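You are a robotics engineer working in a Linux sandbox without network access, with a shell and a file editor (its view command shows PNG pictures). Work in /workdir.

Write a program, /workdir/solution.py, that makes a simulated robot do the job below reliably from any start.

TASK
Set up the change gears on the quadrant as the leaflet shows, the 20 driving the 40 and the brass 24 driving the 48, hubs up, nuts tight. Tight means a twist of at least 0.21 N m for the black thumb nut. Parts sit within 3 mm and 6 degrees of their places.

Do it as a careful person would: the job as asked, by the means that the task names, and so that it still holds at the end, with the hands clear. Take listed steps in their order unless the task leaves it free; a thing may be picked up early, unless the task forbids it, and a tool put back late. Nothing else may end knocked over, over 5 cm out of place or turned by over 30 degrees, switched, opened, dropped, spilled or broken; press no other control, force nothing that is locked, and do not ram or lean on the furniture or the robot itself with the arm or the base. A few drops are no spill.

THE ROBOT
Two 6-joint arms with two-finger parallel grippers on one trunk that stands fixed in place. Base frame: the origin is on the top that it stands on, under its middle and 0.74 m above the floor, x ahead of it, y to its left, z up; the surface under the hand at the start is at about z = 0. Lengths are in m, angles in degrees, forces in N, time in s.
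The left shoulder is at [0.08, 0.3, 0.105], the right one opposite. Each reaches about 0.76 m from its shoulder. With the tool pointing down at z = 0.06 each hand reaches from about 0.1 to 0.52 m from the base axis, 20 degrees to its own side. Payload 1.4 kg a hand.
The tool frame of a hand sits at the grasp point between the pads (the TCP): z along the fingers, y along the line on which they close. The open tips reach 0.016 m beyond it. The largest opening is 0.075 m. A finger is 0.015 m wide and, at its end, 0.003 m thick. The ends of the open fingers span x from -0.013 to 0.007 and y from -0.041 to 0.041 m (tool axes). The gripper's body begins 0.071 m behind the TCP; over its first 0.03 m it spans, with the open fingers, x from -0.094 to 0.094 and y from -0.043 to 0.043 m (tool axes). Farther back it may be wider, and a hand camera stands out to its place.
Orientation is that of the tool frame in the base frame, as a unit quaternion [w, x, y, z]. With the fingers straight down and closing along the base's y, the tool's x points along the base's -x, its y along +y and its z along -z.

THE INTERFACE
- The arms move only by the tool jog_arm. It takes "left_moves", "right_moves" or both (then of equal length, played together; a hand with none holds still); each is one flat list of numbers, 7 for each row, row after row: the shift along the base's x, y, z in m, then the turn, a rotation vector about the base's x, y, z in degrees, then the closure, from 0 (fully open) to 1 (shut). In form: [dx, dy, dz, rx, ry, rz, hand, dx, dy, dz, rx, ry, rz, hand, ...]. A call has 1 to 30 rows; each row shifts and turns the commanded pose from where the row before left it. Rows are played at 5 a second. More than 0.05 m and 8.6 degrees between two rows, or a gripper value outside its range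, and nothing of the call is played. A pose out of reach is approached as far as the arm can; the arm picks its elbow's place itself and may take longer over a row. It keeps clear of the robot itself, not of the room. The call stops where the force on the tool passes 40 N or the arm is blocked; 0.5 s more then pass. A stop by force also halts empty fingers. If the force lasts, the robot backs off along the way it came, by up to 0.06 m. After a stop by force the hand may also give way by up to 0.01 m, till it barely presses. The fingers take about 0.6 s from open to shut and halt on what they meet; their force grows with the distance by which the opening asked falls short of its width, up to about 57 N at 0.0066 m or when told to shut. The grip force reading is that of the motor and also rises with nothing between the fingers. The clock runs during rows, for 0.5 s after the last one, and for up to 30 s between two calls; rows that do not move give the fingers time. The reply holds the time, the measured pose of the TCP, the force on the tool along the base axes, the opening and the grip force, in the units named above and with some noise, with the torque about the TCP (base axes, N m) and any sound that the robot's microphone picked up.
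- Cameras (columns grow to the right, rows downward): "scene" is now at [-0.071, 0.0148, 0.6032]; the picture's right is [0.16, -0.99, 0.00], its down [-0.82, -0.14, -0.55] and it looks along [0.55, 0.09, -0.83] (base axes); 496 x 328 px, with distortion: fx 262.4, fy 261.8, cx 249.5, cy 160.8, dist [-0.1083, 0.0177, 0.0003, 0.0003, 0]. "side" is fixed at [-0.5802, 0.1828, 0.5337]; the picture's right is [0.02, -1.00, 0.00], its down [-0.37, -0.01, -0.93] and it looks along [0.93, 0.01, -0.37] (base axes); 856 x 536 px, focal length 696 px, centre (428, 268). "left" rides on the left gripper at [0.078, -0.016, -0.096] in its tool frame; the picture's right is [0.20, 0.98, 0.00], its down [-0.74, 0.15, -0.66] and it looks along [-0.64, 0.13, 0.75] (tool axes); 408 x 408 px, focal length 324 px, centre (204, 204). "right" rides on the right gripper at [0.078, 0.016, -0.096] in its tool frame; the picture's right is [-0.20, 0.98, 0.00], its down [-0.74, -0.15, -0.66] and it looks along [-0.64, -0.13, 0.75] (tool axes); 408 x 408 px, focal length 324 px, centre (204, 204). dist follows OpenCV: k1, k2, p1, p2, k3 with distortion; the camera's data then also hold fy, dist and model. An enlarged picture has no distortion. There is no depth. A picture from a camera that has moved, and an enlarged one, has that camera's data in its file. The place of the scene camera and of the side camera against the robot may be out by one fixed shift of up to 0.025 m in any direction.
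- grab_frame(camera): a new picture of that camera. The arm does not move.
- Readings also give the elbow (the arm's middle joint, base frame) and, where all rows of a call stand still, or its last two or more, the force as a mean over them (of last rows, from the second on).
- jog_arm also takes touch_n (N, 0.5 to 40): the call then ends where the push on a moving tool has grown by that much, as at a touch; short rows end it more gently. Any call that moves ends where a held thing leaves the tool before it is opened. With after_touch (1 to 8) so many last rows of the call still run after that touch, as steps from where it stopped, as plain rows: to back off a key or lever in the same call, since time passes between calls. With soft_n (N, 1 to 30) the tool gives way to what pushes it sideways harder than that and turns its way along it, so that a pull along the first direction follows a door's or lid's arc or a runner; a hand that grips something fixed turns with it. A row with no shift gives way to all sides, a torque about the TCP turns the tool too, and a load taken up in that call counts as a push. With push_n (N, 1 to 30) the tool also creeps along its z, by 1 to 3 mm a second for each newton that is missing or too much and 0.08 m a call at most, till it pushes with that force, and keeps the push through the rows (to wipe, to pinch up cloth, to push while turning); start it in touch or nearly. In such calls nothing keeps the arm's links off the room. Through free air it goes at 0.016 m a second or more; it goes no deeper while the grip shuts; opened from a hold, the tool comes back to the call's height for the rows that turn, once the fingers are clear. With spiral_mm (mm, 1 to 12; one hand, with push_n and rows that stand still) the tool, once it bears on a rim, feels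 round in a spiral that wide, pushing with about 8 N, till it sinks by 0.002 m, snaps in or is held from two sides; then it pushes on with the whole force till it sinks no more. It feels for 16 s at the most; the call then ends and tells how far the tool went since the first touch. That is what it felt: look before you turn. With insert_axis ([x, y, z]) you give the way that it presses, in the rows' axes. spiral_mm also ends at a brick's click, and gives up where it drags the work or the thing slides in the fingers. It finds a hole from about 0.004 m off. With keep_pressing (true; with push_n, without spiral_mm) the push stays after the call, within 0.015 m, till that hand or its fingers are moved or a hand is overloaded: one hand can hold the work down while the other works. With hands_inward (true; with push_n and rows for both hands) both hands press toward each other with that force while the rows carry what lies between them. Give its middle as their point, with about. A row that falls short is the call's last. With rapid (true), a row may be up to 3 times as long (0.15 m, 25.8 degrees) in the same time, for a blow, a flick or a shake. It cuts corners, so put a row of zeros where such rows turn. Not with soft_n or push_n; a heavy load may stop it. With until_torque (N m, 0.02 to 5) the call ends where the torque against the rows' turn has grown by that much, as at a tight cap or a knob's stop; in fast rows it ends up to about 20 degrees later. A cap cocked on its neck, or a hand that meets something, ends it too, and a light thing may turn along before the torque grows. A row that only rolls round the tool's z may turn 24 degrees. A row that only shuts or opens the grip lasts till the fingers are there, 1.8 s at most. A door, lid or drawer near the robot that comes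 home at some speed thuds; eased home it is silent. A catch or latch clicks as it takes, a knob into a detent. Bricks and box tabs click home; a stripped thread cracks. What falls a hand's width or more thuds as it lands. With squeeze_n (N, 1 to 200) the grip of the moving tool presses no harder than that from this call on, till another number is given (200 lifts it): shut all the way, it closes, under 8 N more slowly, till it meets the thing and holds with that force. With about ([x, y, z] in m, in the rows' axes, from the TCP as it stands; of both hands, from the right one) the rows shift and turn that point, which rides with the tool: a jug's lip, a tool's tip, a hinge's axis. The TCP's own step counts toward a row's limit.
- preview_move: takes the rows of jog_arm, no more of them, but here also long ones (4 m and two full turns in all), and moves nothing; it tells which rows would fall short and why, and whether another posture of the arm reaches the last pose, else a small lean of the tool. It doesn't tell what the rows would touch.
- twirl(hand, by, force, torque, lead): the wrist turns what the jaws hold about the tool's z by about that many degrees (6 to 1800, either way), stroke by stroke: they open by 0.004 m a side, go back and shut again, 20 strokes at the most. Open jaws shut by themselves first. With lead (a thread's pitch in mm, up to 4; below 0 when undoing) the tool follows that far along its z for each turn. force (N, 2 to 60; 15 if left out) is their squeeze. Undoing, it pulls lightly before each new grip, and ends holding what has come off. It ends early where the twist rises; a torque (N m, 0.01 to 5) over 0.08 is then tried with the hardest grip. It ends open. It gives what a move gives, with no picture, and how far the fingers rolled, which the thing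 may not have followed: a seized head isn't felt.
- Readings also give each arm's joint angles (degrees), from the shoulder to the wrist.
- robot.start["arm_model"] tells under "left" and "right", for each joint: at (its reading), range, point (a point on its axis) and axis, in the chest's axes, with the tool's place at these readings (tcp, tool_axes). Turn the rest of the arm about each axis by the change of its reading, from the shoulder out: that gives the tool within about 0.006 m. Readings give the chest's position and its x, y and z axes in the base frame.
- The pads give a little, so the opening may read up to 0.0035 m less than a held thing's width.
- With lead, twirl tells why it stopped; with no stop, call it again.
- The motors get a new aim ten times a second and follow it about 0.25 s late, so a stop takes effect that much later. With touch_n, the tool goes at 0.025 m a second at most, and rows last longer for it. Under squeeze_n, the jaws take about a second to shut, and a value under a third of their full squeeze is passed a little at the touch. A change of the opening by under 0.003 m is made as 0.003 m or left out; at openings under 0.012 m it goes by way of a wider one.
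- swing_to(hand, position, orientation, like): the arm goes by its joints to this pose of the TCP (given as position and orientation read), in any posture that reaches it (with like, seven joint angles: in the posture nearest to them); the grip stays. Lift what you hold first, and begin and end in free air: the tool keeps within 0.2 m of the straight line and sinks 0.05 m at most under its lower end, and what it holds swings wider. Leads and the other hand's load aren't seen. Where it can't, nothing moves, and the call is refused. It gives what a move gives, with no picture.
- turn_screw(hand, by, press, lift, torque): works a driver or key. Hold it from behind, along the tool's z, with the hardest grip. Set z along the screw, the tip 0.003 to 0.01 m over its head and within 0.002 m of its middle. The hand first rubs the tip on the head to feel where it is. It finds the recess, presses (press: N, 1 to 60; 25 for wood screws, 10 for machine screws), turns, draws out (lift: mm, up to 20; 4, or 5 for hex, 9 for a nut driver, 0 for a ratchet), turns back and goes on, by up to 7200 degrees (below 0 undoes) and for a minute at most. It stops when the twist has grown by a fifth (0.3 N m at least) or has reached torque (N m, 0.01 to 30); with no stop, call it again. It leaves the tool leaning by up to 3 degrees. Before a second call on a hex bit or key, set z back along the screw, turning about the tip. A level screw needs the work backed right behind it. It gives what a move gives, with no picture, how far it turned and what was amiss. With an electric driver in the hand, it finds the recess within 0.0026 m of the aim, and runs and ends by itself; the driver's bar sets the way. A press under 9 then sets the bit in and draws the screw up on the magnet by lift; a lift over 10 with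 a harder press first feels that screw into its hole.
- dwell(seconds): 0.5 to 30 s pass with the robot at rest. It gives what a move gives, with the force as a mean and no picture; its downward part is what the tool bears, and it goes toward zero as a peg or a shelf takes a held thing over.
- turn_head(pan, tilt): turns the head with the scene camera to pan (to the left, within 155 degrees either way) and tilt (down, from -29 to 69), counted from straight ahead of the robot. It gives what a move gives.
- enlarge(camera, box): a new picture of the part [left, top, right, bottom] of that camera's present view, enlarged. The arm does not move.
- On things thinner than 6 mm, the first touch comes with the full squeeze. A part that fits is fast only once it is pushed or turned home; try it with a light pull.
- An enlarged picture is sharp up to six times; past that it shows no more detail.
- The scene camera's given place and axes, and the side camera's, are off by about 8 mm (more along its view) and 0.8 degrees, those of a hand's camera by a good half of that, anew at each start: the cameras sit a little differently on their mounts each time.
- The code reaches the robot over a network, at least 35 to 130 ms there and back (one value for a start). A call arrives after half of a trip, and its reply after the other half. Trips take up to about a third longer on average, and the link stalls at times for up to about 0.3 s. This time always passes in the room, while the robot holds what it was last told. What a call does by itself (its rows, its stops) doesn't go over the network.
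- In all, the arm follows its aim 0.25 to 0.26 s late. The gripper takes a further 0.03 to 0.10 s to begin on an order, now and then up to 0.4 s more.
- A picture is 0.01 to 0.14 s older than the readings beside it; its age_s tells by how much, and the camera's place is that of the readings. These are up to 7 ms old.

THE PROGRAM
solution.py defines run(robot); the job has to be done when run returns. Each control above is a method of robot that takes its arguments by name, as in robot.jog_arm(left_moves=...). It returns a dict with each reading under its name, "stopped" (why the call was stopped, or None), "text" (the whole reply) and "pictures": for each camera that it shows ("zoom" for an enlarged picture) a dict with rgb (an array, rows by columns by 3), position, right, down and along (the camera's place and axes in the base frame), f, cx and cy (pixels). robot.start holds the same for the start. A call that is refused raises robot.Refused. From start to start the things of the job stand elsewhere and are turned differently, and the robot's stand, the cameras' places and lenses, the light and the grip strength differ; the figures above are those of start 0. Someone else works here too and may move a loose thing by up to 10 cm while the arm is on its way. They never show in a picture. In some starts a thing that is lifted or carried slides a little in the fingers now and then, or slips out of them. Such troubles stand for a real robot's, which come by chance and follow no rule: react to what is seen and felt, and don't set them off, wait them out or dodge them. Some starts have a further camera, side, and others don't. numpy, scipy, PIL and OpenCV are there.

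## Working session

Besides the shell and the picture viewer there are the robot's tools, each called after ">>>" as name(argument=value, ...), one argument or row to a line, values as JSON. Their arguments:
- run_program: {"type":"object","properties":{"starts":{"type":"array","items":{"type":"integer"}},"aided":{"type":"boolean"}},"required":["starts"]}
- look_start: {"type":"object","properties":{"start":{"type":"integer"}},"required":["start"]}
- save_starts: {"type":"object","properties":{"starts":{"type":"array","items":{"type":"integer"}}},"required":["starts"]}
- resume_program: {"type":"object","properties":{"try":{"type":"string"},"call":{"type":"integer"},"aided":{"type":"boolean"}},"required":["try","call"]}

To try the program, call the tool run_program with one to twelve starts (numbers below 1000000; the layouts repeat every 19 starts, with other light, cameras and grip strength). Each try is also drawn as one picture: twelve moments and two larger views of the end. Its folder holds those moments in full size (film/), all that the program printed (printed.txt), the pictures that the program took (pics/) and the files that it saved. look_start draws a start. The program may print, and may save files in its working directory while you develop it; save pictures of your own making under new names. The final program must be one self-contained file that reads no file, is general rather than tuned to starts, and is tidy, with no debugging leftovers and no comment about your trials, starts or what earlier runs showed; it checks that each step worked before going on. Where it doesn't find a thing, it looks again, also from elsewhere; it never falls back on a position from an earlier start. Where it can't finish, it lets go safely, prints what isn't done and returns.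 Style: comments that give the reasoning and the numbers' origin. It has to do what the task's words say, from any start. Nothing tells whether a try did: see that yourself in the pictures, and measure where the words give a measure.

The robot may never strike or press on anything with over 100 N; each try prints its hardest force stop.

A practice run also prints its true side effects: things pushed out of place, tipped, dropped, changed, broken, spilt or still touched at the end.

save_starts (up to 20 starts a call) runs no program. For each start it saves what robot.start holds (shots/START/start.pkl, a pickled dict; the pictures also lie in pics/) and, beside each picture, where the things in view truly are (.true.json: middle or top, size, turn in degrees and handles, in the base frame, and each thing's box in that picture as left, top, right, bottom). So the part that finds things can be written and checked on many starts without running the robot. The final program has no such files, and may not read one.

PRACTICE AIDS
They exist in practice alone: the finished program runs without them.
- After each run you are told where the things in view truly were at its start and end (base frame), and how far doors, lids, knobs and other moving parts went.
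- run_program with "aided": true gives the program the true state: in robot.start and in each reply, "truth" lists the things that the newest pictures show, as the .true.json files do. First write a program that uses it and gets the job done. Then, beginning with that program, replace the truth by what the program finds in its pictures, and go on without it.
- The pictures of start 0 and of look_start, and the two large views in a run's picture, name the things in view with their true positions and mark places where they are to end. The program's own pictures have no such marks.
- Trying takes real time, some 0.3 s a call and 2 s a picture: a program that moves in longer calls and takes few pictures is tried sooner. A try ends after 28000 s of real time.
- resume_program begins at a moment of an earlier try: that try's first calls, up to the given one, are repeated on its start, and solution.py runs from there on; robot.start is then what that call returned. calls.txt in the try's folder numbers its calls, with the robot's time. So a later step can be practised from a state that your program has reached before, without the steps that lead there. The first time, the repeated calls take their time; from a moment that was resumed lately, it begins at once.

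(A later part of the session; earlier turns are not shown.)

```bash
cd /workdir; cat runs/004_start0/printed.txt | cut -c1-230 | sed 's/  */ /g'
```

```text
 [0 0 0 0 0 0] 0.8 [0.3938, 0.2969, 0.1172] [-0.019, 0.0, 1.0, -0.002] [0.4, 25.9, 0.0, 74.9, 81.4, 89.8, 0.4] [0.3, 0.1, -0.4] None [] 0.34
time_s: 0.8
left_position: [0.3938, 0.2969, 0.1172]
left_orientation: [-0.019, 0.0, 1.0, -0.002]
left_ft_force: [0.3, 0.1, -0.4]
left_mean force: [0.13, 0.3, 0.11]
left_wrist_torque: [0.03, -0.01, 0.0]
left_opening: 0.0749
left_finger_force: 0.1
left_joint angles: [0.4, 25.9, 0.0, 74.9, 81.4, 89.8, 0.4]
left_elbow: [0.195, 0.299, 0.3431]
right_position: [0.3054, -0.2965, 0.1245]
right_orientation: [-0.014, -0.001, 1.0, 0.003]
right_ft_force: [-0.3, 0.1, 0.4]
right_mean force: [-0.09, -0.13, -0.13]
right_wrist_torque: [0.02, -0.01, -0.01]
right_opening: 0.0749
right_finger_force: 0.0
right_joint angles: [0.5, 5.2, 0.0, 99.5, 76.9, 89.7, 0.4]
right_elbow: [0.1041, -0.3, 0.3679]
left joints allow a turn about the tool's z of: [120.0, -120.0]
chest position: [-0.0001, 0.0001, 0.1051]
chest axes: [[1.0, 0.0, 0.0], [0.0, 1.0, 0.0], [0.0, 0.0, 1.0]]
head pan, tilt: [9.5, 56.4]
 [0. 0. 0.04 0. 0. 0. ] 1.8 [0.393, 0.2969, 0.1454] [-0.018, 0.0, 1.0, -0.002] [0.4, 26.2, 0.0, 67.9, 87.8, 89.8, 0.4] [-2.1, 0.5, -0.8] None [] 0.38
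ax0 [0.001 0. 0. 0. 0. 0. ] 2.5 [0.3931, 0.2969, 0.1454] [-0.017, 0.0, 1.0, -0.002] [0.4, 26.2, 0.0, 67.9, 87.8, 89.8, 0.4] [-1.3, -0.3, -1.2] None [] 0.34
ax0 [0.001 0. 0. 0. 0. 0. ] 3.3 [0.3939, 0.2964, 0.1458] [-0.016, 0.001, 1.0, -0.002] [0.5, 26.3, 0.0, 67.8, 87.8, 89.8, 0.4] [1.9, 0.0, 0.8] None [] 0.34
ax0 [0.001 0. 0. 0. 0. 0. ] 4.0 [0.3947, 0.2966, 0.1454] [-0.016, 0.0, 1.0, -0.002] [0.4, 26.5, 0.0, 67.5, 87.8, 89.8, 0.4] [-1.9, -0.5, 0.0] None [] 0.38
ax0 [0.001 0. 0. 0. 0. 0. ] 4.8 [0.3955, 0.2969, 0.1447] [-0.016, 0.0, 1.0, -0.002] [0.4, 26.7, 0.0, 67.3, 87.8, 89.8, 0.4] [-2.3, 0.2, -0.6] None [] 0.29
ax0 [0.001 0. 0. 0. 0. 0. ] 5.5 [0.3964, 0.2969, 0.1444] [-0.017, 0.0, 1.0, -0.002] [0.4, 26.9, 0.0, 67.1, 87.9, 89.8, 0.4] [0.0, 0.1, -0.1] None [] 0.32
ax0 [0.001 0. 0. 0. 0. 0. ] 6.3 [0.3977, 0.2966, 0.145] [-0.015, 0.0, 1.0, -0.002] [0.4, 27.2, 0.0, 66.5, 88.0, 89.8, 0.4] [-1.6, 0.7, -0.5] None [] 0.54
ax0 [0.001 0. 0. 0. 0. 0. ] 7.1 [0.3977, 0.2966, 0.1448] [-0.016, 0.0, 1.0, -0.002] [0.4, 27.2, 0.0, 66.5, 88.0, 89.8, 0.4] [-0.7, -0.8, -0.3] None [] 0.29
ax0 [0.001 0. 0. 0. 0. 0. ] 8.0 [0.4004, 0.2973, 0.1437] [-0.011, -0.001, 1.0, -0.002] [0.3, 27.4, 0.0, 66.4, 87.5, 89.8, 0.4] [6.6, -0.5, 1.9] None [] 0.36
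ax0 [-0.001 0. 0. 0. 0. 0. ] 8.8 [0.3995, 0.2967, 0.1435] [-0.014, 0.0, 1.0, -0.002] [0.4, 27.4, 0.0, 66.5, 87.6, 89.8, 0.4] [2.0, -0.3, 0.4] None [] 0.41
ax0 [-0.001 0. 0. 0. 0. 0. ] 9.5 [0.3995, 0.2966, 0.1434] [-0.014, 0.0, 1.0, -0.002] [0.4, 27.5, 0.0, 66.5, 87.7, 89.8, 0.4] [-0.2, -0.4, 0.2] None [] 0.29
ax0 [-0.001 0. 0. 0. 0. 0. ] 10.3 [0.3991, 0.2964, 0.1433] [-0.014, 0.0, 1.0, -0.002] [0.4, 27.4, 0.0, 66.6, 87.6, 89.8, 0.4] [0.7, 0.2, 0.5] None [] 0.36
ax0 [-0.001 0. 0. 0. 0. 0. ] 11.0 [0.3979, 0.2967, 0.1431] [-0.016, 0.0, 1.0, -0.002] [0.4, 27.2, 0.0, 67.0, 87.6, 89.8, 0.4] [1.9, -0.7, 1.3] None [] 0.32
ax0 [-0.001 0. 0. 0. 0. 0. ] 11.9 [0.3962, 0.2976, 0.1429] [-0.017, -0.001, 1.0, -0.002] [0.3, 26.9, 0.0, 67.5, 87.6, 89.8, 0.4] [-2.4, -0.1, -1.9] None [] 0.52
ax0 [-0.001 0. 0. 0. 0. 0. ] 12.7 [0.3959, 0.2967, 0.1429] [-0.017, 0.0, 1.0, -0.002] [0.4, 26.9, 0.0, 67.5, 87.6, 89.8, 0.4] [-0.3, 0.3, -0.5] None [] 0.31
ax0 [-0.001 0. 0. 0. 0. 0. ] 13.4 [0.3954, 0.2966, 0.1434] [-0.017, 0.0, 1.0, -0.002] [0.4, 26.7, 0.0, 67.6, 87.6, 89.8, 0.4] [1.4, 0.0, 1.1] None [] 0.3
ax0 [-0.001 0. 0. 0. 0. 0. ] 14.2 [0.394, 0.2965, 0.144] [-0.017, 0.0, 1.0, -0.002] [0.5, 26.3, 0.0, 68.0, 87.5, 89.8, 0.4] [1.4, 1.0, 1.0] None [] 0.32
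ax0 [-0.001 0. 0. 0. 0. 0. ] 14.9 [0.3936, 0.2961, 0.1444] [-0.017, 0.001, 1.0, -0.002] [0.5, 26.3, 0.0, 68.0, 87.6, 89.8, 0.4] [-3.7, 1.0, -1.7] None [] 0.33
ax0 [-0.001 0. 0. 0. 0. 0. ] 15.7 [0.3925, 0.2962, 0.1442] [-0.017, 0.001, 1.0, -0.002] [0.5, 26.1, 0.0, 68.4, 87.6, 89.8, 0.4] [0.7, -0.3, 0.1] None [] 0.3
ax0 [-0.001 0. 0. 0. 0. 0. ] 16.4 [0.3918, 0.2962, 0.1448] [-0.017, 0.001, 1.0, -0.002] [0.5, 25.8, 0.0, 68.6, 87.6, 89.8, 0.4] [1.0, 0.5, 0.6] None [] 0.29
ax0 [-0.001 0. 0. 0. 0. 0. ] 17.2 [0.3902, 0.2962, 0.1446] [-0.018, 0.001, 1.0, -0.002] [0.5, 25.6, 0.0, 69.1, 87.5, 89.8, 0.4] [1.0, 0.5, 0.1] None [] 0.58
ax0 [0.001 0. 0. 0. 0. 0. ] 17.9 [0.3902, 0.2964, 0.1446] [-0.018, 0.001, 1.0, -0.002] [0.5, 25.6, 0.0, 69.0, 87.5, 89.8, 0.4] [1.2, -0.4, 0.4] None [] 0.35
ax0 [0.001 0. 0. 0. 0. 0. ] 18.7 [0.3903, 0.2966, 0.1446] [-0.018, 0.0, 1.0, -0.002] [0.4, 25.6, 0.0, 69.0, 87.5, 89.8, 0.4] [-1.4, 0.4, 0.3] None [] 0.3
ax0 [0.001 0. 0. 0. 0. 0. ] 19.5 [0.3915, 0.2968, 0.1461] [-0.016, 0.0, 1.0, -0.002] [0.4, 25.7, 0.0, 68.5, 87.6, 89.8, 0.4] [-1.2, 0.4, -0.5] None [] 0.3
ax0 [0.001 0. 0. 0. 0. 0. ] 20.2 [0.3919, 0.2967, 0.1465] [-0.016, 0.0, 1.0, -0.002] [0.4, 25.7, 0.0, 68.3, 87.7, 89.8, 0.4] [-2.7, 1.3, -1.8] None [] 0.37
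ax0 [0.001 0. 0. 0. 0. 0. ] 21.0 [0.3935, 0.297, 0.1461] [-0.015, 0.0, 1.0, -0.002] [0.4, 26.1, 0.0, 67.9, 87.7, 89.8, 0.4] [-1.6, -0.3, -0.8] None [] 0.4
ax0 [0.001 0. 0. 0. 0. 0. ] 21.8 [0.3937, 0.2966, 0.1458] [-0.015, 0.0, 1.0, -0.002] [0.5, 26.1, 0.0, 67.9, 87.7, 89.8, 0.4] [-1.3, -0.1, -0.9] None [] 0.44
ax0 [0.001 0. 0. 0. 0. 0. ] 22.5 [0.3955, 0.2967, 0.1455] [-0.015, 0.0, 1.0, -0.002] [0.4, 26.6, 0.0, 67.3, 87.8, 89.8, 0.4] [-0.6, 1.0, -1.0] None [] 0.55
ax0 [0.001 0. 0. 0. 0. 0. ] 23.3 [0.3956, 0.2968, 0.1454] [-0.015, 0.0, 1.0, -0.002] [0.4, 26.6, 0.0, 67.3, 87.8, 89.8, 0.4] [-1.3, 0.5, -1.1] None [] 0.36
ax1 [0. 0.001 0. 0. 0. 0. ] 24.0 [0.3967, 0.2975, 0.1448] [-0.016, 0.0, 1.0, -0.002] [0.3, 26.9, 0.0, 67.0, 87.9, 89.8, 0.3] [-2.1, -0.4, -1.0] None [] 0.29
ax1 [0. 0.001 0. 0. 0. 0. ] 24.8 [0.3966, 0.2976, 0.1449] [-0.016, 0.0, 1.0, -0.002] [0.3, 26.9, 0.0, 67.0, 87.9, 89.8, 0.3] [0.3, 0.7, -0.5] None [] 0.4
ax1 [0. 0.001 0. 0. 0. 0. ] 25.5 [0.3966, 0.2989, 0.1448] [-0.016, 0.0, 1.0, -0.002] [0.1, 26.9, 0.0, 67.0, 87.9, 89.8, 0.1] [-1.0, 0.1, -0.2] None [] 0.3
ax1 [0. 0.001 0. 0. 0. 0. ] 26.3 [0.3969, 0.3003, 0.1449] [-0.015, -0.001, 1.0, -0.002] [-0.1, 26.8, 0.0, 67.0, 87.8, 89.8, -0.1] [2.6, -0.7, 0.9] None [] 0.33
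ax1 [0. 0.001 0. 0. 0. 0. ] 27.0 [0.3968, 0.3009, 0.145] [-0.015, -0.001, 1.0, -0.002] [-0.2, 26.9, 0.0, 67.0, 87.8, 89.8, -0.2] [1.1, 0.0, 0.4] None [] 0.33
ax1 [0. 0.001 0. 0. 0. 0. ] 27.8 [0.3968, 0.302, 0.1447] [-0.016, -0.001, 1.0, -0.002] [-0.4, 26.9, 0.0, 67.0, 87.9, 89.8, -0.3] [-0.9, -0.1, -0.5] None [] 0.57
ax1 [0. 0.001 0. 0. 0. 0. ] 28.5 [0.3968, 0.3019, 0.1448] [-0.015, -0.001, 1.0, -0.002] [-0.4, 26.9, 0.0, 67.0, 87.9, 89.8, -0.3] [-0.5, -0.2, -0.8] None [] 0.32
ax1 [0. 0.001 0. 0. 0. 0. ] 29.3 [0.3965, 0.3042, 0.1448] [-0.015, -0.001, 1.0, -0.002] [-0.7, 26.9, 0.0, 67.0, 87.9, 89.8, -0.6] [-0.1, -0.3, -0.4] None [] 0.31
ax1 [ 0. -0.001 0. 0. 0. 0. ] 30.1 [0.3969, 0.3037, 0.1446] [-0.015, 0.0, 1.0, -0.002] [-0.6, 26.9, 0.0, 67.0, 87.8, 89.8, -0.6] [-2.4, 0.0, -1.8] None [] 0.36
ax1 [ 0. -0.001 0. 0. 0. 0. ] 30.9 [0.3966, 0.3032, 0.1448] [-0.015, 0.0, 1.0, -0.002] [-0.5, 26.9, 0.0, 67.0, 87.8, 89.8, -0.6] [-1.0, -0.4, -0.7] None [] 0.28
ax1 [ 0. -0.001 0. 0. 0. 0. ] 31.6 [0.3969, 0.3027, 0.1449] [-0.015, 0.001, 1.0, -0.002] [-0.5, 26.9, 0.0, 67.0, 87.8, 89.8, -0.5] [-0.3, 1.0, -0.1] None [] 0.3
ax1 [ 0. -0.001 0. 0. 0. 0. ] 32.4 [0.3969, 0.3017, 0.1449] [-0.015, 0.001, 1.0, -0.002] [-0.3, 26.9, 0.0, 67.0, 87.8, 89.8, -0.4] [-0.2, -0.6, 0.2] None [] 0.31
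ax1 [ 0. -0.001 0. 0. 0. 0. ] 33.1 [0.397, 0.3007, 0.1447] [-0.015, 0.001, 1.0, -0.002] [-0.2, 26.9, 0.0, 67.0, 87.8, 89.8, -0.2] [-0.9, 0.5, -0.1] None [] 0.58
ax1 [ 0. -0.001 0. 0. 0. 0. ] 33.9 [0.3968, 0.2995, 0.145] [-0.015, 0.001, 1.0, -0.002] [0.0, 26.9, 0.0, 67.0, 87.8, 89.8, -0.1] [-1.0, 0.0, 1.1] None [] 0.28
ax1 [ 0. -0.001 0. 0. 0. 0. ] 34.7 [0.3969, 0.2983, 0.1448] [-0.015, 0.001, 1.0, -0.002] [0.2, 26.9, 0.0, 67.0, 87.8, 89.8, 0.1] [-0.6, 0.5, -0.2] None [] 0.34
ax1 [ 0. -0.001 0. 0. 0. 0. ] 35.5 [0.3967, 0.2973, 0.1448] [-0.015, 0.001, 1.0, -0.002] [0.3, 26.9, 0.0, 67.0, 87.8, 89.8, 0.2] [0.1, 0.3, -1.4] None [] 0.33
ax1 [ 0. -0.001 0. 0. 0. 0. ] 36.2 [0.3967, 0.2973, 0.1448] [-0.015, 0.001, 1.0, -0.002] [0.3, 26.9, 0.0, 67.0, 87.8, 89.8, 0.2] [0.2, 0.1, 0.0] None [] 0.28
ax1 [ 0. -0.001 0. 0. 0. 0. ] 37.0 [0.3968, 0.296, 0.1449] [-0.015, 0.001, 1.0, -0.002] [0.5, 26.9, 0.0, 67.0, 87.8, 89.8, 0.4] [0.8, 0.3, 0.6] None [] 0.36
ax1 [ 0. -0.001 0. 0. 0. 0. ] 37.7 [0.3967, 0.2949, 0.1447] [-0.015, 0.001, 1.0, -0.002] [0.7, 26.9, 0.0, 67.0, 87.8, 89.8, 0.6] [-0.4, 0.4, -0.1] None [] 0.29
ax1 [ 0. -0.001 0. 0. 0. 0. ] 38.5 [0.3968, 0.294, 0.1448] [-0.015, 0.001, 1.0, -0.002] [0.8, 26.9, 0.0, 67.0, 87.8, 89.8, 0.7] [-0.4, 0.2, -0.6] None [] 0.48
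ax1 [0. 0.001 0. 0. 0. 0. ] 39.2 [0.3967, 0.295, 0.1443] [-0.016, 0.0, 1.0, -0.002] [0.7, 26.9, 0.0, 67.1, 87.8, 89.8, 0.7] [-4.1, 0.9, -2.6] None [] 0.29
ax1 [0. 0.001 0. 0. 0. 0. ] 40.0 [0.3967, 0.2955, 0.1443] [-0.016, -0.001, 1.0, -0.002] [0.6, 26.9, 0.0, 67.1, 87.8, 89.8, 0.6] [-3.4, -0.1, -1.7] None [] 0.29
ax1 [0. 0.001 0. 0. 0. 0. ] 40.7 [0.3968, 0.2955, 0.1444] [-0.015, -0.001, 1.0, -0.002] [0.6, 26.9, 0.0, 67.1, 87.7, 89.8, 0.6] [1.5, 0.3, 0.7] None [] 0.3
ax1 [0. 0.001 0. 0. 0. 0. ] 41.5 [0.3967, 0.2954, 0.1443] [-0.015, 0.0, 1.0, -0.002] [0.6, 26.9, 0.0, 67.1, 87.7, 89.8, 0.6] [0.2, -1.1, 0.3] None [] 0.28
ax1 [0. 0.001 0. 0. 0. 0. ] 42.2 [0.3965, 0.2973, 0.1444] [-0.015, 0.0, 1.0, -0.002] [0.3, 26.9, 0.0, 67.1, 87.7, 89.8, 0.3] [-1.0, 0.1, 0.3] None [] 0.31
ax1 [0. 0.001 0. 0. 0. 0. ] 43.0 [0.3967, 0.2981, 0.1444] [-0.015, 0.0, 1.0, -0.002] [0.2, 26.9, 0.0, 67.1, 87.7, 89.8, 0.2] [0.4, 0.0, 0.6] None [] 0.29
ax1 [0. 0.001 0. 0. 0. 0. ] 43.8 [0.3967, 0.2988, 0.1444] [-0.015, 0.0, 1.0, -0.002] [0.1, 26.9, 0.0, 67.1, 87.7, 89.8, 0.1] [0.6, -0.7, 0.6] None [] 0.47
ax1 [0. 0.001 0. 0. 0. 0. ] 44.5 [0.3967, 0.2987, 0.1444] [-0.015, 0.0, 1.0, -0.002] [0.1, 26.9, 0.0, 67.1, 87.7, 89.8, 0.1] [-0.1, -0.1, 0.5] None [] 0.28
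ax2 [0. 0. 0.001 0. 0. 0. ] 45.3 [0.3964, 0.3, 0.1444] [-0.016, -0.001, 1.0, -0.002] [-0.1, 26.9, 0.0, 67.1, 87.8, 89.8, 0.0] [0.0, -0.6, 0.4] None [] 0.3
ax2 [0. 0. 0.001 0. 0. 0. ] 46.0 [0.3965, 0.2999, 0.1444] [-0.016, -0.001, 1.0, -0.002] [-0.1, 26.9, 0.0, 67.1, 87.8, 89.8, 0.0] [0.1, -1.0, -0.7] None [] 0.27
ax2 [0. 0. 0.001 0. 0. 0. ] 46.8 [0.3971, 0.3, 0.1445] [-0.014, -0.001, 1.0, -0.002] [-0.1, 26.9, 0.0, 67.1, 87.6, 89.8, 0.0] [1.2, 0.1, 1.1] None [] 0.27
ax2 [0. 0. 0.001 0. 0. 0. ] 47.5 [0.3971, 0.2999, 0.1445] [-0.014, -0.001, 1.0, -0.002] [-0.1, 26.9, 0.0, 67.1, 87.6, 89.8, 0.0] [-0.4, -0.5, -0.2] None [] 0.28
ax2 [0. 0. 0.001 0. 0. 0. ] 48.3 [0.3968, 0.2996, 0.1447] [-0.015, 0.0, 1.0, -0.002] [0.0, 26.8, 0.0, 67.1, 87.7, 89.8, 0.0] [2.1, 0.1, 0.1] None [] 0.28
ax2 [0. 0. 0.001 0. 0. 0. ] 49.2 [0.3969, 0.2998, 0.1446] [-0.015, 0.0, 1.0, -0.002] [0.0, 26.9, 0.0, 67.1, 87.7, 89.8, 0.0] [0.4, -0.4, -0.2] None [] 0.5
ax2 [0. 0. 0.001 0. 0. 0. ] 50.0 [0.3965, 0.2996, 0.1452] [-0.014, 0.0, 1.0, -0.002] [0.0, 26.7, 0.0, 67.1, 87.7, 89.8, 0.0] [0.9, -0.5, 0.5] None [] 0.29
ax2 [0. 0. 0.001 0. 0. 0. ] 51.0 [0.3962, 0.2997, 0.1465] [-0.011, 0.0, 1.0, -0.002] [0.0, 26.4, 0.0, 67.2, 87.7, 89.8, 0.0] [1.4, 0.3, 0.3] None [] 0.35
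ax2 [ 0. 0. -0.001 0. 0. 0. ] 51.7 [0.3963, 0.2998, 0.1464] [-0.011, 0.0, 1.0, -0.002] [0.0, 26.4, 0.0, 67.2, 87.7, 89.8, 0.0] [1.2, 0.4, 0.7] None [] 0.28
ax2 [ 0. 0. -0.001 0. 0. 0. ] 52.5 [0.3963, 0.2999, 0.1464] [-0.012, -0.001, 1.0, -0.002] [-0.1, 26.5, 0.0, 67.2, 87.7, 89.8, 0.0] [-0.1, -0.7, -0.2] None [] 0.31
ax2 [ 0. 0. -0.001 0. 0. 0. ] 53.2 [0.3963, 0.2999, 0.1464] [-0.012, -0.001, 1.0, -0.002] [-0.1, 26.4, 0.0, 67.2, 87.7, 89.8, 0.0] [0.1, -0.5, -0.3] None [] 0.28
ax2 [ 0. 0. -0.001 0. 0. 0. ] 54.0 [0.3962, 0.2995, 0.1459] [-0.011, 0.0, 1.0, -0.002] [0.0, 26.4, 0.0, 67.3, 87.6, 89.8, 0.0] [1.6, 0.0, 0.3] None [] 0.3
ax2 [ 0. 0. -0.001 0. 0. 0. ] 54.8 [0.3963, 0.2989, 0.145] [-0.012, 0.001, 1.0, -0.002] [0.1, 26.5, 0.0, 67.5, 87.4, 89.8, 0.0] [0.6, 0.4, 1.4] None [] 0.47
ax2 [ 0. 0. -0.001 0. 0. 0. ] 55.5 [0.3961, 0.2995, 0.1437] [-0.013, 0.0, 1.0, -0.002] [0.0, 26.4, 0.0, 67.9, 87.2, 89.8, 0.0] [0.5, 0.2, 0.8] None [] 0.28
ax2 [ 0. 0. -0.001 0. 0. 0. ] 56.3 [0.3961, 0.2993, 0.143] [-0.013, 0.0, 1.0, -0.002] [0.0, 26.4, 0.0, 68.1, 86.9, 89.8, 0.0] [1.1, -0.6, 0.1] None [] 0.27
ax2 [ 0. 0. -0.001 0. 0. 0. ] 57.0 [0.3963, 0.2998, 0.1413] [-0.013, 0.0, 1.0, -0.002] [-0.1, 26.4, 0.0, 68.5, 86.6, 89.8, 0.0] [0.8, 0.3, 1.1] None [] 0.29
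ax2 [ 0. 0. -0.001 0. 0. 0. ] 57.8 [0.3961, 0.2996, 0.1405] [-0.014, 0.0, 1.0, -0.002] [0.0, 26.4, 0.0, 68.8, 86.4, 89.8, 0.0] [1.0, -0.1, 1.1] None [] 0.27
ax2 [ 0. 0. -0.001 0. 0. 0. ] 58.5 [0.3961, 0.2997, 0.1396] [-0.014, -0.001, 1.0, -0.002] [-0.1, 26.4, 0.0, 69.0, 86.3, 89.8, 0.0] [0.8, 0.0, -0.4] None [] 0.27
ax2 [ 0. 0. -0.001 0. 0. 0. ] 59.3 [0.3958, 0.2994, 0.1377] [-0.015, 0.0, 1.0, -0.002] [0.0, 26.4, 0.0, 69.5, 85.9, 89.8, 0.0] [1.1, 0.6, 0.6] None [] 0.28
ax2 [ 0. 0. -0.001 0. 0. 0. ] 60.0 [0.3957, 0.2999, 0.1364] [-0.015, -0.001, 1.0, -0.002] [-0.1, 26.3, 0.0, 69.8, 85.6, 89.8, 0.0] [2.1, -1.2, 0.3] None [] 0.46
ax2 [0. 0. 0.001 0. 0. 0. ] 60.8 [0.3956, 0.3, 0.1364] [-0.016, -0.001, 1.0, -0.002] [-0.1, 26.3, 0.0, 69.8, 85.7, 89.8, 0.0] [-2.9, 0.6, -2.6] None [] 0.27
ax2 [0. 0. 0.001 0. 0. 0. ] 61.5 [0.3961, 0.3002, 0.1381] [-0.013, -0.001, 1.0, -0.002] [-0.1, 26.3, 0.0, 69.4, 85.8, 89.8, 0.0] [3.4, 0.0, 0.6] None [] 0.29
ax2 [0. 0. 0.001 0. 0. 0. ] 62.3 [0.3956, 0.2999, 0.1385] [-0.015, -0.001, 1.0, -0.002] [-0.1, 26.3, 0.0, 69.3, 86.1, 89.8, 0.0] [0.3, -0.3, -0.5] None [] 0.3
ax2 [0. 0. 0.001 0. 0. 0. ] 63.1 [0.396, 0.2994, 0.1404] [-0.014, 0.0, 1.0, -0.002] [0.0, 26.3, 0.0, 68.8, 86.4, 89.8, 0.0] [-0.5, 0.8, -1.7] None [] 0.29
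ax2 [0. 0. 0.001 0. 0. 0. ] 63.8 [0.3961, 0.2994, 0.1403] [-0.013, 0.0, 1.0, -0.002] [0.0, 26.3, 0.0, 68.8, 86.4, 89.8, 0.0] [-0.4, 0.1, -1.1] None [] 0.35
ax2 [0. 0. 0.001 0. 0. 0. ] 64.6 [0.3967, 0.2998, 0.1436] [-0.011, 0.0, 1.0, -0.002] [-0.1, 26.4, 0.0, 68.0, 86.9, 89.8, 0.0] [-0.4, 0.6, -0.5] None [] 0.29
ax2 [0. 0. 0.001 0. 0. 0. ] 65.3 [0.3966, 0.2999, 0.1435] [-0.011, -0.001, 1.0, -0.002] [-0.1, 26.4, 0.0, 68.0, 87.0, 89.8, 0.0] [-1.1, -1.4, -1.1] None [] 0.52
ax2 [0. 0. 0.001 0. 0. 0. ] 66.1 [0.3963, 0.2998, 0.1447] [-0.011, -0.001, 1.0, -0.002] [-0.1, 26.4, 0.0, 67.7, 87.2, 89.8, 0.0] [-0.6, 0.8, -0.9] None [] 0.38
ax3 [0. 0. 0. 0.5 0. 0. ] 66.8 [0.396, 0.3005, 0.1463] [-0.012, 0.0, 1.0, 0.002] [0.0, 26.4, 0.0, 67.3, 87.6, 90.2, 0.1] [-1.2, 0.4, -1.0] None [] 0.31
ax3 [0. 0. 0. 0.5 0. 0. ] 67.6 [0.396, 0.3004, 0.1463] [-0.012, 0.001, 1.0, 0.004] [0.2, 26.4, 0.0, 67.4, 87.6, 90.4, 0.1] [-1.7, 0.3, -1.0] None [] 0.34
ax3 [0. 0. 0. 0.5 0. 0. ] 68.4 [0.3959, 0.3007, 0.1464] [-0.012, 0.001, 1.0, 0.01] [0.4, 26.4, 0.0, 67.3, 87.7, 91.2, 0.3] [-0.6, 0.6, -0.5] None [] 0.3
ax3 [0. 0. 0. 0.5 0. 0. ] 69.1 [0.3964, 0.3009, 0.1467] [-0.012, 0.002, 1.0, 0.012] [0.5, 26.5, 0.0, 67.1, 87.7, 91.4, 0.3] [-1.7, 0.4, -0.9] None [] 0.28
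ax3 [0. 0. 0. 0.5 0. 0. ] 69.9 [0.3961, 0.3008, 0.1468] [-0.012, 0.003, 1.0, 0.019] [0.8, 26.5, 0.0, 67.1, 87.9, 92.1, 0.6] [-1.8, 0.1, -0.7] None [] 0.3
ax3 [ 0. 0. 0. -0.5 0. 0. ] 70.6 [0.3964, 0.3007, 0.1467] [-0.011, -0.001, 1.0, 0.018] [0.8, 26.5, 0.0, 67.1, 87.8, 92.1, 0.9] [0.0, 0.0, 0.2] None [] 0.51
ax3 [ 0. 0. 0. -0.5 0. 0. ] 71.4 [0.3963, 0.301, 0.1459] [-0.012, -0.001, 1.0, 0.012] [0.5, 26.5, 0.0, 67.4, 87.6, 91.4, 0.6] [-0.9, -0.7, -1.2] None [] 0.3
ax3 [ 0. 0. 0. -0.5 0. 0. ] 72.1 [0.3962, 0.2998, 0.1458] [-0.012, -0.001, 1.0, 0.01] [0.5, 26.5, 0.0, 67.4, 87.6, 91.2, 0.6] [0.2, -0.7, -0.7] None [] 0.29
ax3 [ 0. 0. 0. -0.5 0. 0. ] 72.9 [0.3962, 0.2997, 0.1458] [-0.012, -0.002, 1.0, 0.006] [0.3, 26.4, 0.0, 67.4, 87.6, 90.7, 0.5] [1.0, -0.6, -0.4] None [] 0.29
ax3 [ 0. 0. 0. -0.5 0. 0. ] 73.6 [0.3962, 0.2994, 0.1456] [-0.012, -0.002, 1.0, 0.003] [0.2, 26.5, 0.0, 67.4, 87.6, 90.3, 0.4] [-0.2, -0.6, 0.5] None [] 0.32
ax3 [ 0. 0. 0. -0.5 0. 0. ] 74.4 [0.3963, 0.2996, 0.1457] [-0.012, -0.002, 1.0, -0.003] [-0.1, 26.5, 0.0, 67.3, 87.6, 89.6, 0.1] [-0.3, 0.6, 0.0] None [] 0.29
ax3 [ 0. 0. 0. -0.5 0. 0. ] 75.1 [0.3963, 0.3003, 0.1459] [-0.012, 0.0, 1.0, -0.008] [-0.5, 26.4, 0.0, 67.4, 87.6, 89.1, -0.5] [-0.4, -0.4, 0.2] None [] 0.31
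ax3 [ 0. 0. 0. -0.5 0. 0. ] 75.9 [0.3964, 0.2998, 0.1457] [-0.012, -0.001, 1.0, -0.013] [-0.6, 26.5, 0.0, 67.4, 87.6, 88.6, -0.5] [-0.6, -0.2, 0.7] None [] 0.58
ax4 [0. 0. 0. 0. 0.5 0. ] 76.7 [0.3947, 0.3003, 0.1449] [-0.017, 0.0, 1.0, -0.011] [-0.7, 26.6, 0.0, 67.5, 87.8, 88.7, -0.6] [-2.6, -0.6, -1.7] None [] 0.3
ax4 [0. 0. 0. 0. 0.5 0. ] 77.5 [0.3948, 0.3003, 0.1449] [-0.017, 0.0, 1.0, -0.012] [-0.7, 26.5, 0.0, 67.5, 87.8, 88.7, -0.6] [-1.3, -1.2, 0.4] None [] 0.31
ax4 [0. 0. 0. 0. 0.5 0. ] 78.2 [0.3949, 0.3007, 0.1437] [-0.016, -0.001, 1.0, -0.012] [-0.7, 26.5, 0.0, 67.9, 87.4, 88.7, -0.6] [3.6, -0.5, 1.9] None [] 0.3
ax4 [0. 0. 0. 0. 0.5 0. ] 79.0 [0.3942, 0.3001, 0.1431] [-0.019, 0.0, 1.0, -0.012] [-0.6, 26.6, 0.0, 67.8, 87.7, 88.7, -0.6] [-0.2, 0.8, -0.6] None [] 0.41
ax4 [0. 0. 0. 0. 0.5 0. ] 79.7 [0.3943, 0.3001, 0.1431] [-0.019, 0.0, 1.0, -0.012] [-0.6, 26.7, 0.0, 67.8, 87.7, 88.7, -0.6] [-0.3, -0.3, 0.4] None [] 0.3
ax4 [ 0. 0. 0. 0. -0.5 0. ] 80.5 [0.3944, 0.3001, 0.1427] [-0.018, 0.0, 1.0, -0.015] [-0.8, 26.6, 0.0, 68.0, 87.5, 88.3, -0.7] [1.6, -1.0, 0.5] None [] 0.35
ax4 [ 0. 0. 0. 0. -0.5 0. ] 81.2 [0.3945, 0.3, 0.1415] [-0.017, 0.0, 1.0, -0.014] [-0.7, 26.4, 0.0, 68.5, 87.0, 88.4, -0.7] [1.6, 0.4, 0.6] None [] 0.49
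ax4 [ 0. 0. 0. 0. -0.5 0. ] 82.0 [0.3944, 0.2998, 0.1412] [-0.011, 0.001, 1.0, -0.014] [-0.6, 25.7, 0.0, 69.5, 86.1, 88.4, -0.7] [0.7, -0.3, 1.0] None [] 0.29
ax4 [ 0. 0. 0. 0. -0.5 0. ] 82.7 [0.3942, 0.2996, 0.1411] [-0.006, 0.001, 1.0, -0.014] [-0.6, 25.0, 0.0, 70.4, 85.3, 88.4, -0.7] [1.7, 0.3, 0.7] None [] 0.29
ax4 [ 0. 0. 0. 0. -0.5 0. ] 83.5 [0.3949, 0.3002, 0.1411] [-0.004, 0.0, 1.0, -0.015] [-0.7, 24.9, 0.0, 70.5, 85.0, 88.4, -0.7] [5.3, -0.3, 1.3] None [] 0.3
ax4 [ 0. 0. 0. 0. -0.5 0. ] 84.2 [0.3952, 0.3002, 0.1405] [0.0, 0.001, 1.0, -0.014] [-0.7, 24.5, 0.0, 71.1, 84.4, 88.4, -0.8] [3.2, 0.1, 0.5] None [] 0.3
ax4 [ 0. 0. 0. 0. -0.5 0. ] 85.0 [0.3949, 0.2996, 0.1414] [0.004, 0.001, 1.0, -0.014] [-0.6, 23.9, 0.0, 71.7, 83.8, 88.4, -0.7] [1.2, 0.1, 0.6] None [] 0.29
ax4 [ 0. 0. 0. 0. -0.5 0. ] 85.8 [0.3946, 0.3004, 0.1412] [0.01, 0.0, 1.0, -0.014] [-0.7, 23.2, 0.0, 72.6, 83.0, 88.4, -0.8] [-0.1, 0.3, -1.0] None [] 0.3
ax5 [0. 0. 0. 0. 0. 0.5] 86.5 [0.3948, 0.2999, 0.141] [0.011, -0.003, 1.0, -0.014] [-0.7, 23.1, 0.0, 72.8, 82.8, 88.4, -0.4] [0.3, -0.3, -0.8] None [] 0.46
ax5 [0. 0. 0. 0. 0. 0.5] 87.3 [0.3953, 0.3, 0.1418] [0.013, -0.007, 1.0, -0.014] [-0.8, 23.0, 0.0, 72.7, 82.7, 88.4, 0.0] [-0.7, 0.1, 0.5] None [] 0.3
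ax5 [0. 0. 0. 0. 0. 0.5] 88.0 [0.3949, 0.2997, 0.1421] [0.012, -0.009, 1.0, -0.014] [-0.8, 23.0, 0.0, 72.7, 82.8, 88.4, 0.2] [0.5, 0.0, 0.0] None [] 0.34
ax5 [0. 0. 0. 0. 0. 0.5] 88.8 [0.3944, 0.3002, 0.1422] [0.012, -0.013, 1.0, -0.014] [-0.9, 23.0, 0.0, 72.7, 83.0, 88.4, 0.6] [-1.9, 0.0, 0.8] None [] 0.34
ax5 [0. 0. 0. 0. 0. 0.5] 89.5 [0.395, 0.3002, 0.1411] [0.013, -0.019, 1.0, -0.014] [-1.0, 22.8, 0.0, 73.1, 82.4, 88.4, 1.3] [2.2, -0.6, 1.5] None [] 0.31
ax5 [ 0. 0. 0. 0. 0. -0.5] 90.3 [0.3946, 0.3001, 0.1412] [0.013, -0.018, 1.0, -0.014] [-1.0, 22.9, 0.0, 73.1, 82.6, 88.4, 1.2] [-0.6, -0.8, -0.4] None [] 0.29
ax5 [ 0. 0. 0. 0. 0. -0.5] 91.1 [0.3943, 0.3003, 0.1411] [0.011, -0.015, 1.0, -0.014] [-0.9, 22.9, 0.0, 73.1, 82.7, 88.4, 0.8] [-1.3, -1.0, -0.3] None [] 0.31
ax5 [ 0. 0. 0. 0. 0. -0.5] 92.0 [0.395, 0.2993, 0.1426] [0.013, -0.009, 1.0, -0.014] [-0.7, 22.9, 0.0, 72.7, 82.8, 88.4, 0.3] [2.7, 0.0, 2.7] None [] 0.56
ax5 [ 0. 0. 0. 0. 0. -0.5] 92.8 [0.3949, 0.3002, 0.1424] [0.013, -0.007, 1.0, -0.014] [-0.8, 23.0, 0.0, 72.7, 82.9, 88.4, 0.0] [-1.1, -0.5, -0.3] None [] 0.28
ax5 [ 0. 0. 0. 0. 0. -0.5] 93.5 [0.3949, 0.3007, 0.1424] [0.013, -0.002, 1.0, -0.014] [-0.8, 22.9, 0.0, 72.7, 82.9, 88.4, -0.6] [0.9, -0.6, 0.1] None [] 0.31
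ax5 [ 0. 0. 0. 0. 0. -0.5] 94.3 [0.3948, 0.301, 0.1425] [0.013, 0.003, 1.0, -0.014] [-0.8, 22.9, 0.0, 72.7, 82.9, 88.4, -1.1] [0.8, 0.0, 0.1] None [] 0.39
ax5 [ 0. 0. 0. 0. 0. -0.5] 95.0 [0.3947, 0.3007, 0.1422] [0.012, 0.006, 1.0, -0.014] [-0.7, 23.0, 0.0, 72.8, 82.9, 88.4, -1.4] [-1.7, -1.0, -0.5] None [] 0.38
ax5 [ 0. 0. 0. 0. 0. -0.5] 95.9 [0.3946, 0.3005, 0.1422] [0.012, 0.01, 1.0, -0.014] [-0.7, 23.0, 0.0, 72.8, 82.9, 88.4, -1.7] [-4.8, 1.1, -1.1] None [] 0.35
still [0 0 0 0 0 0] 97.5 [0.3945, 0.3008, 0.1426] [0.012, 0.01, 1.0, -0.014] [-0.7, 23.0, 0.0, 72.7, 83.0, 88.4, -1.8] [-0.3, 0.2, 0.3] None [] 0.56
still [0 0 0 0 0 0] 99.0 [0.3945, 0.3008, 0.1426] [0.012, 0.01, 1.0, -0.014] [-0.7, 23.0, 0.0, 72.7, 83.0, 88.4, -1.8] [0.7, -0.3, -0.1] None [] 0.79
still [0 0 0 0 0 0] 100.6 [0.3945, 0.3008, 0.1426] [0.012, 0.01, 1.0, -0.014] [-0.7, 23.0, 0.0, 72.7, 83.0, 88.4, -1.8] [0.5, -0.5, -0.1] None [] 0.56
time_s: 106.2
left_position: [0.3945, 0.3007, 0.1426]
left_orientation: [0.012, 0.01, 1.0, -0.014]
left_ft_force: [-0.4, 0.4, 0.3]
left_mean force: [-0.31, 0.1, -0.14]
left_wrist_torque: [-0.03, 0.04, 0.04]
left_opening: 0.0749
left_finger_force: 0.2
left_joint angles: [-0.7, 23.0, 0.0, 72.7, 83.0, 88.4, -1.8]
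left_elbow: [0.183, 0.3009, 0.3481]
right_position: [0.3054, -0.2966, 0.1246]
right_orientation: [-0.014, 0.0, 1.0, 0.003]
right_ft_force: [0.2, 0.3, -0.4]
right_mean force: [0.0, -0.02, 0.0]
right_wrist_torque: [0.02, 0.01, 0.0]
right_opening: 0.0749
right_finger_force: 0.2
right_joint angles: [0.5, 5.2, 0.0, 99.5, 76.9, 89.7, 0.4]
right_elbow: [0.1041, -0.3, 0.3679]
chest position: [-0.0001, 0.0001, 0.1051]
chest axes: [[1.0, 0.0, 0.0], [0.0, 1.0, 0.0], [0.0, 0.0, 1.0]]
head pan, tilt: [9.5, 56.4]
{'stopped': None, 'text': 'left hand would fall short: row 1 (row 1: joint 4 at its end (1 is at the shoulder); short by 0.238 m and 0.0 degrees; no clear posture reaches the last pose from here)', 'left hand would fall short': 'r
{'stopped': None, 'text': 'every row is in reach', 'every row is in reach': '', 'pictures': {}}
```

```bash
cd /workdir; cat > kin0.py <<'EOF'
import numpy as np, cv2, pickle
from scipy.spatial.transform import Rotation as Rot
def rotv(v): return cv2.Rodrigues(np.asarray(v,float))[0]
def logr(R): return Rot.from_matrix(R).as_rotvec()
def pose(R,p):
    T=np.eye(4); T[:3,:3]=R; T[:3,3]=p; return T
def inv(T): return pose(T[:3,:3].T,-T[:3,:3].T@T[:3,3])
J=[0,1,3,4,5,6]
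class Chain:
    def __init__(s,start,side):
        m=start['arm_model'][side]; c=np.array(start['chest position'])
        s.q0=np.radians(m['at'])[J]; s.lim=np.radians(m['range'])[J]
        s.pt=np.array(m['point'])[J]+c; s.ax=np.array(m['axis'])[J]; s.ax/=np.linalg.norm(s.ax,axis=1)[:,None]
        s.T0=pose(Rot.from_matrix(np.array(m['tool_axes']).T).as_matrix(),np.array(m['tcp'])+c)
    def fk(s,q,jac=False):
        T=np.eye(4); A=[];P=[]
        for i in range(6):
            A.append(T[:3,:3]@s.ax[i]); P.append(T[:3,:3]@s.pt[i]+T[:3,3])
            R=rotv(s.ax[i]*(q[i]-s.q0[i])); T=T@pose(R,s.pt[i]-R@s.pt[i])
        T=T@s.T0
        if not jac: return T
        A=np.array(A);P=np.array(P)
        return T,np.vstack([np.cross(A,T[:3,3]-P).T,A.T]),P
    def ik(s,T,q,margin=0.0):
        q=np.array(q,float)
        for it in range(40):
            C,Jm,_=s.fk(q,True)
            e=np.r_[T[:3,3]-C[:3,3],logr(T[:3,:3]@C[:3,:3].T)]
            if np.abs(e).max()<1e-5: break
            d=np.linalg.solve(Jm.T@Jm+1e-5*np.eye(6),Jm.T@e); d*=min(1,0.5/np.abs(d).max())
            q=np.clip(q+d,s.lim[:,0]+margin,s.lim[:,1]-margin)
        return q,np.abs(e).max()<2e-4
DOWN=np.diag([-1.,1,-1])
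def tool(p,yaw,pitch):
    return pose(rotv([0,0,np.radians(yaw)])@rotv([0,-np.radians(pitch),0])@DOWN,p)
def read(r,side):
    w,x,y,z=r[side+'_orientation']
    return pose(Rot.from_quat([x,y,z,w]).as_matrix(),r[side+'_position'])
EOF
python3 - <<'EOF'
from kin0 import *
st=pickle.load(open('shots/0/start.pkl','rb')); c=Chain(st,'left')
log=pickle.load(open('runs/004_start0/log.pkl','rb'))
E=[]
for tag,rows,r in log:
    T=c.fk(np.radians(r['left_joint angles'])[J]); M=read(r,'left')
    E.append(np.r_[(T[:3,3]-M[:3,3])*1e3,np.degrees(logr(T[:3,:3]@M[:3,:3].T))])
print(np.mean(E,0).round(2),np.std(E,0).round(2))
q=np.radians([0,0,90,90,90,0]); T,Jm,P=c.fk(q,True); print(T.round(4)); print(P.round(4)); print(Jm[3:].T.round(3))
# max height over quadrant
for xy in [(0.45,0.22),(0.39,0.18),(0.36,0.12),(0.45,0.1)]:
  az=np.degrees(np.arctan2(xy[1]-0.3,xy[0]-0.06))
  for pitch in (0,10,20):
    out=[]
    for dy in (-110,-90,-60,-30,0,30,60,90,110):
        zm=0
        for z in np.arange(0.06,0.25,0.005):
            q,ok=c.ik(tool([*xy,z],az+dy,pitch),np.radians([-az,30,75,75,90,-dy*0.5]),0.02)
            if ok: zm=z
        out.append(round(float(zm),3))
    print(xy,pitch,out)
for pitch in (-20,-10,0,10,20,30,35,40,45,50,55):
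    rs=[r for r in np.arange(0.05,0.75,0.005) if c.ik(tool([0.06+r,0.3,0.025],0,pitch),np.radians([0,50,75,55-pitch,90,0]),0.03)[1]]
    print(pitch,round(min(rs),3),round(max(rs),3))
EOF
```

```text
[-0.08  0.1   0.13  0.03 -0.    0.  ] [0.19 0.19 0.21 0.02 0.07 0.05]
[[-1.000e+00  0.000e+00 -1.000e-04  2.809e-01]
 [ 0.000e+00  1.000e+00 -0.000e+00  3.001e-01]
 [ 1.000e-04 -0.000e+00 -1.000e+00  1.889e-01]
 [ 0.000e+00  0.000e+00  0.000e+00  1.000e+00]]
[[0.0599 0.3001 0.0642]
 [0.0799 0.3    0.1051]
 [0.08   0.3001 0.3691]
 [0.325  0.3001 0.4292]
 [0.3644 0.3001 0.3551]
 [0.3249 0.3001 0.3199]]
[[ 0.  0. -1.]
 [ 0.  1.  0.]
 [ 0.  1.  0.]
 [ 0.  1.  0.]
 [ 1. -0. -0.]
 [ 0.  0.  1.]]
(0.45, 0.22) 0 [0.145, 0.135, 0.125, 0.11, 0.105, 0.11, 0.125, 0.135, 0.145]
(0.45, 0.22) 10 [0.12, 0.135, 0.155, 0.165, 0.17, 0.165, 0.155, 0.135, 0.12]
(0.45, 0.22) 20 [0.095, 0.13, 0.18, 0.215, 0.225, 0.215, 0.18, 0.13, 0.095]
(0.39, 0.18) 0 [0.165, 0.16, 0.15, 0.145, 0.14, 0.145, 0.15, 0.16, 0.165]
(0.39, 0.18) 10 [0.14, 0.155, 0.175, 0.19, 0.195, 0.19, 0.175, 0.155, 0.14]
(0.39, 0.18) 20 [0.115, 0.15, 0.2, 0.23, 0.245, 0.23, 0.2, 0.15, 0.115]
(0.36, 0.12) 0 [0.165, 0.16, 0.15, 0.145, 0.14, 0.145, 0.15, 0.16, 0.165]
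(0.36, 0.12) 10 [0.14, 0.155, 0.175, 0.19, 0.195, 0.19, 0.175, 0.155, 0.14]
(0.36, 0.12) 20 [0.115, 0.15, 0.2, 0.235, 0.245, 0.235, 0.2, 0.15, 0.115]
(0.45, 0.1) 0 [0.12, 0.11, 0.09, 0.07, 0.065, 0.07, 0.09, 0.11, 0.12]
(0.45, 0.1) 10 [0.095, 0.105, 0.125, 0.135, 0.135, 0.135, 0.125, 0.105, 0.095]
(0.45, 0.1) 20 [0.06, 0.1, 0.155, 0.19, 0.2, 0.19, 0.155, 0.1, 0.06]
-20 0.05 0.34
-10 0.05 0.405
0 0.05 0.46
10 0.05 0.505
20 0.05 0.55
30 0.055 0.595
35 0.08 0.615
40 0.105 0.635
45 0.13 0.66
50 0.15 0.68
55 0.17 0.695
```

>>> save_starts(
  starts=[19,21,38,40],
)

```text
shots/19: start.pkl, pics/000_scene.true.json, pics/000_right.true.json, pics/000_left.true.json, pics/000_side.true.json
shots/21: start.pkl, pics/000_scene.true.json, pics/000_right.true.json, pics/000_left.true.json, pics/000_side.true.json
shots/38: start.pkl, pics/000_scene.true.json, pics/000_right.true.json, pics/000_left.true.json, pics/000_side.true.json
shots/40: start.pkl, pics/000_scene.true.json, pics/000_right.true.json, pics/000_left.true.json, pics/000_side.true.json
```

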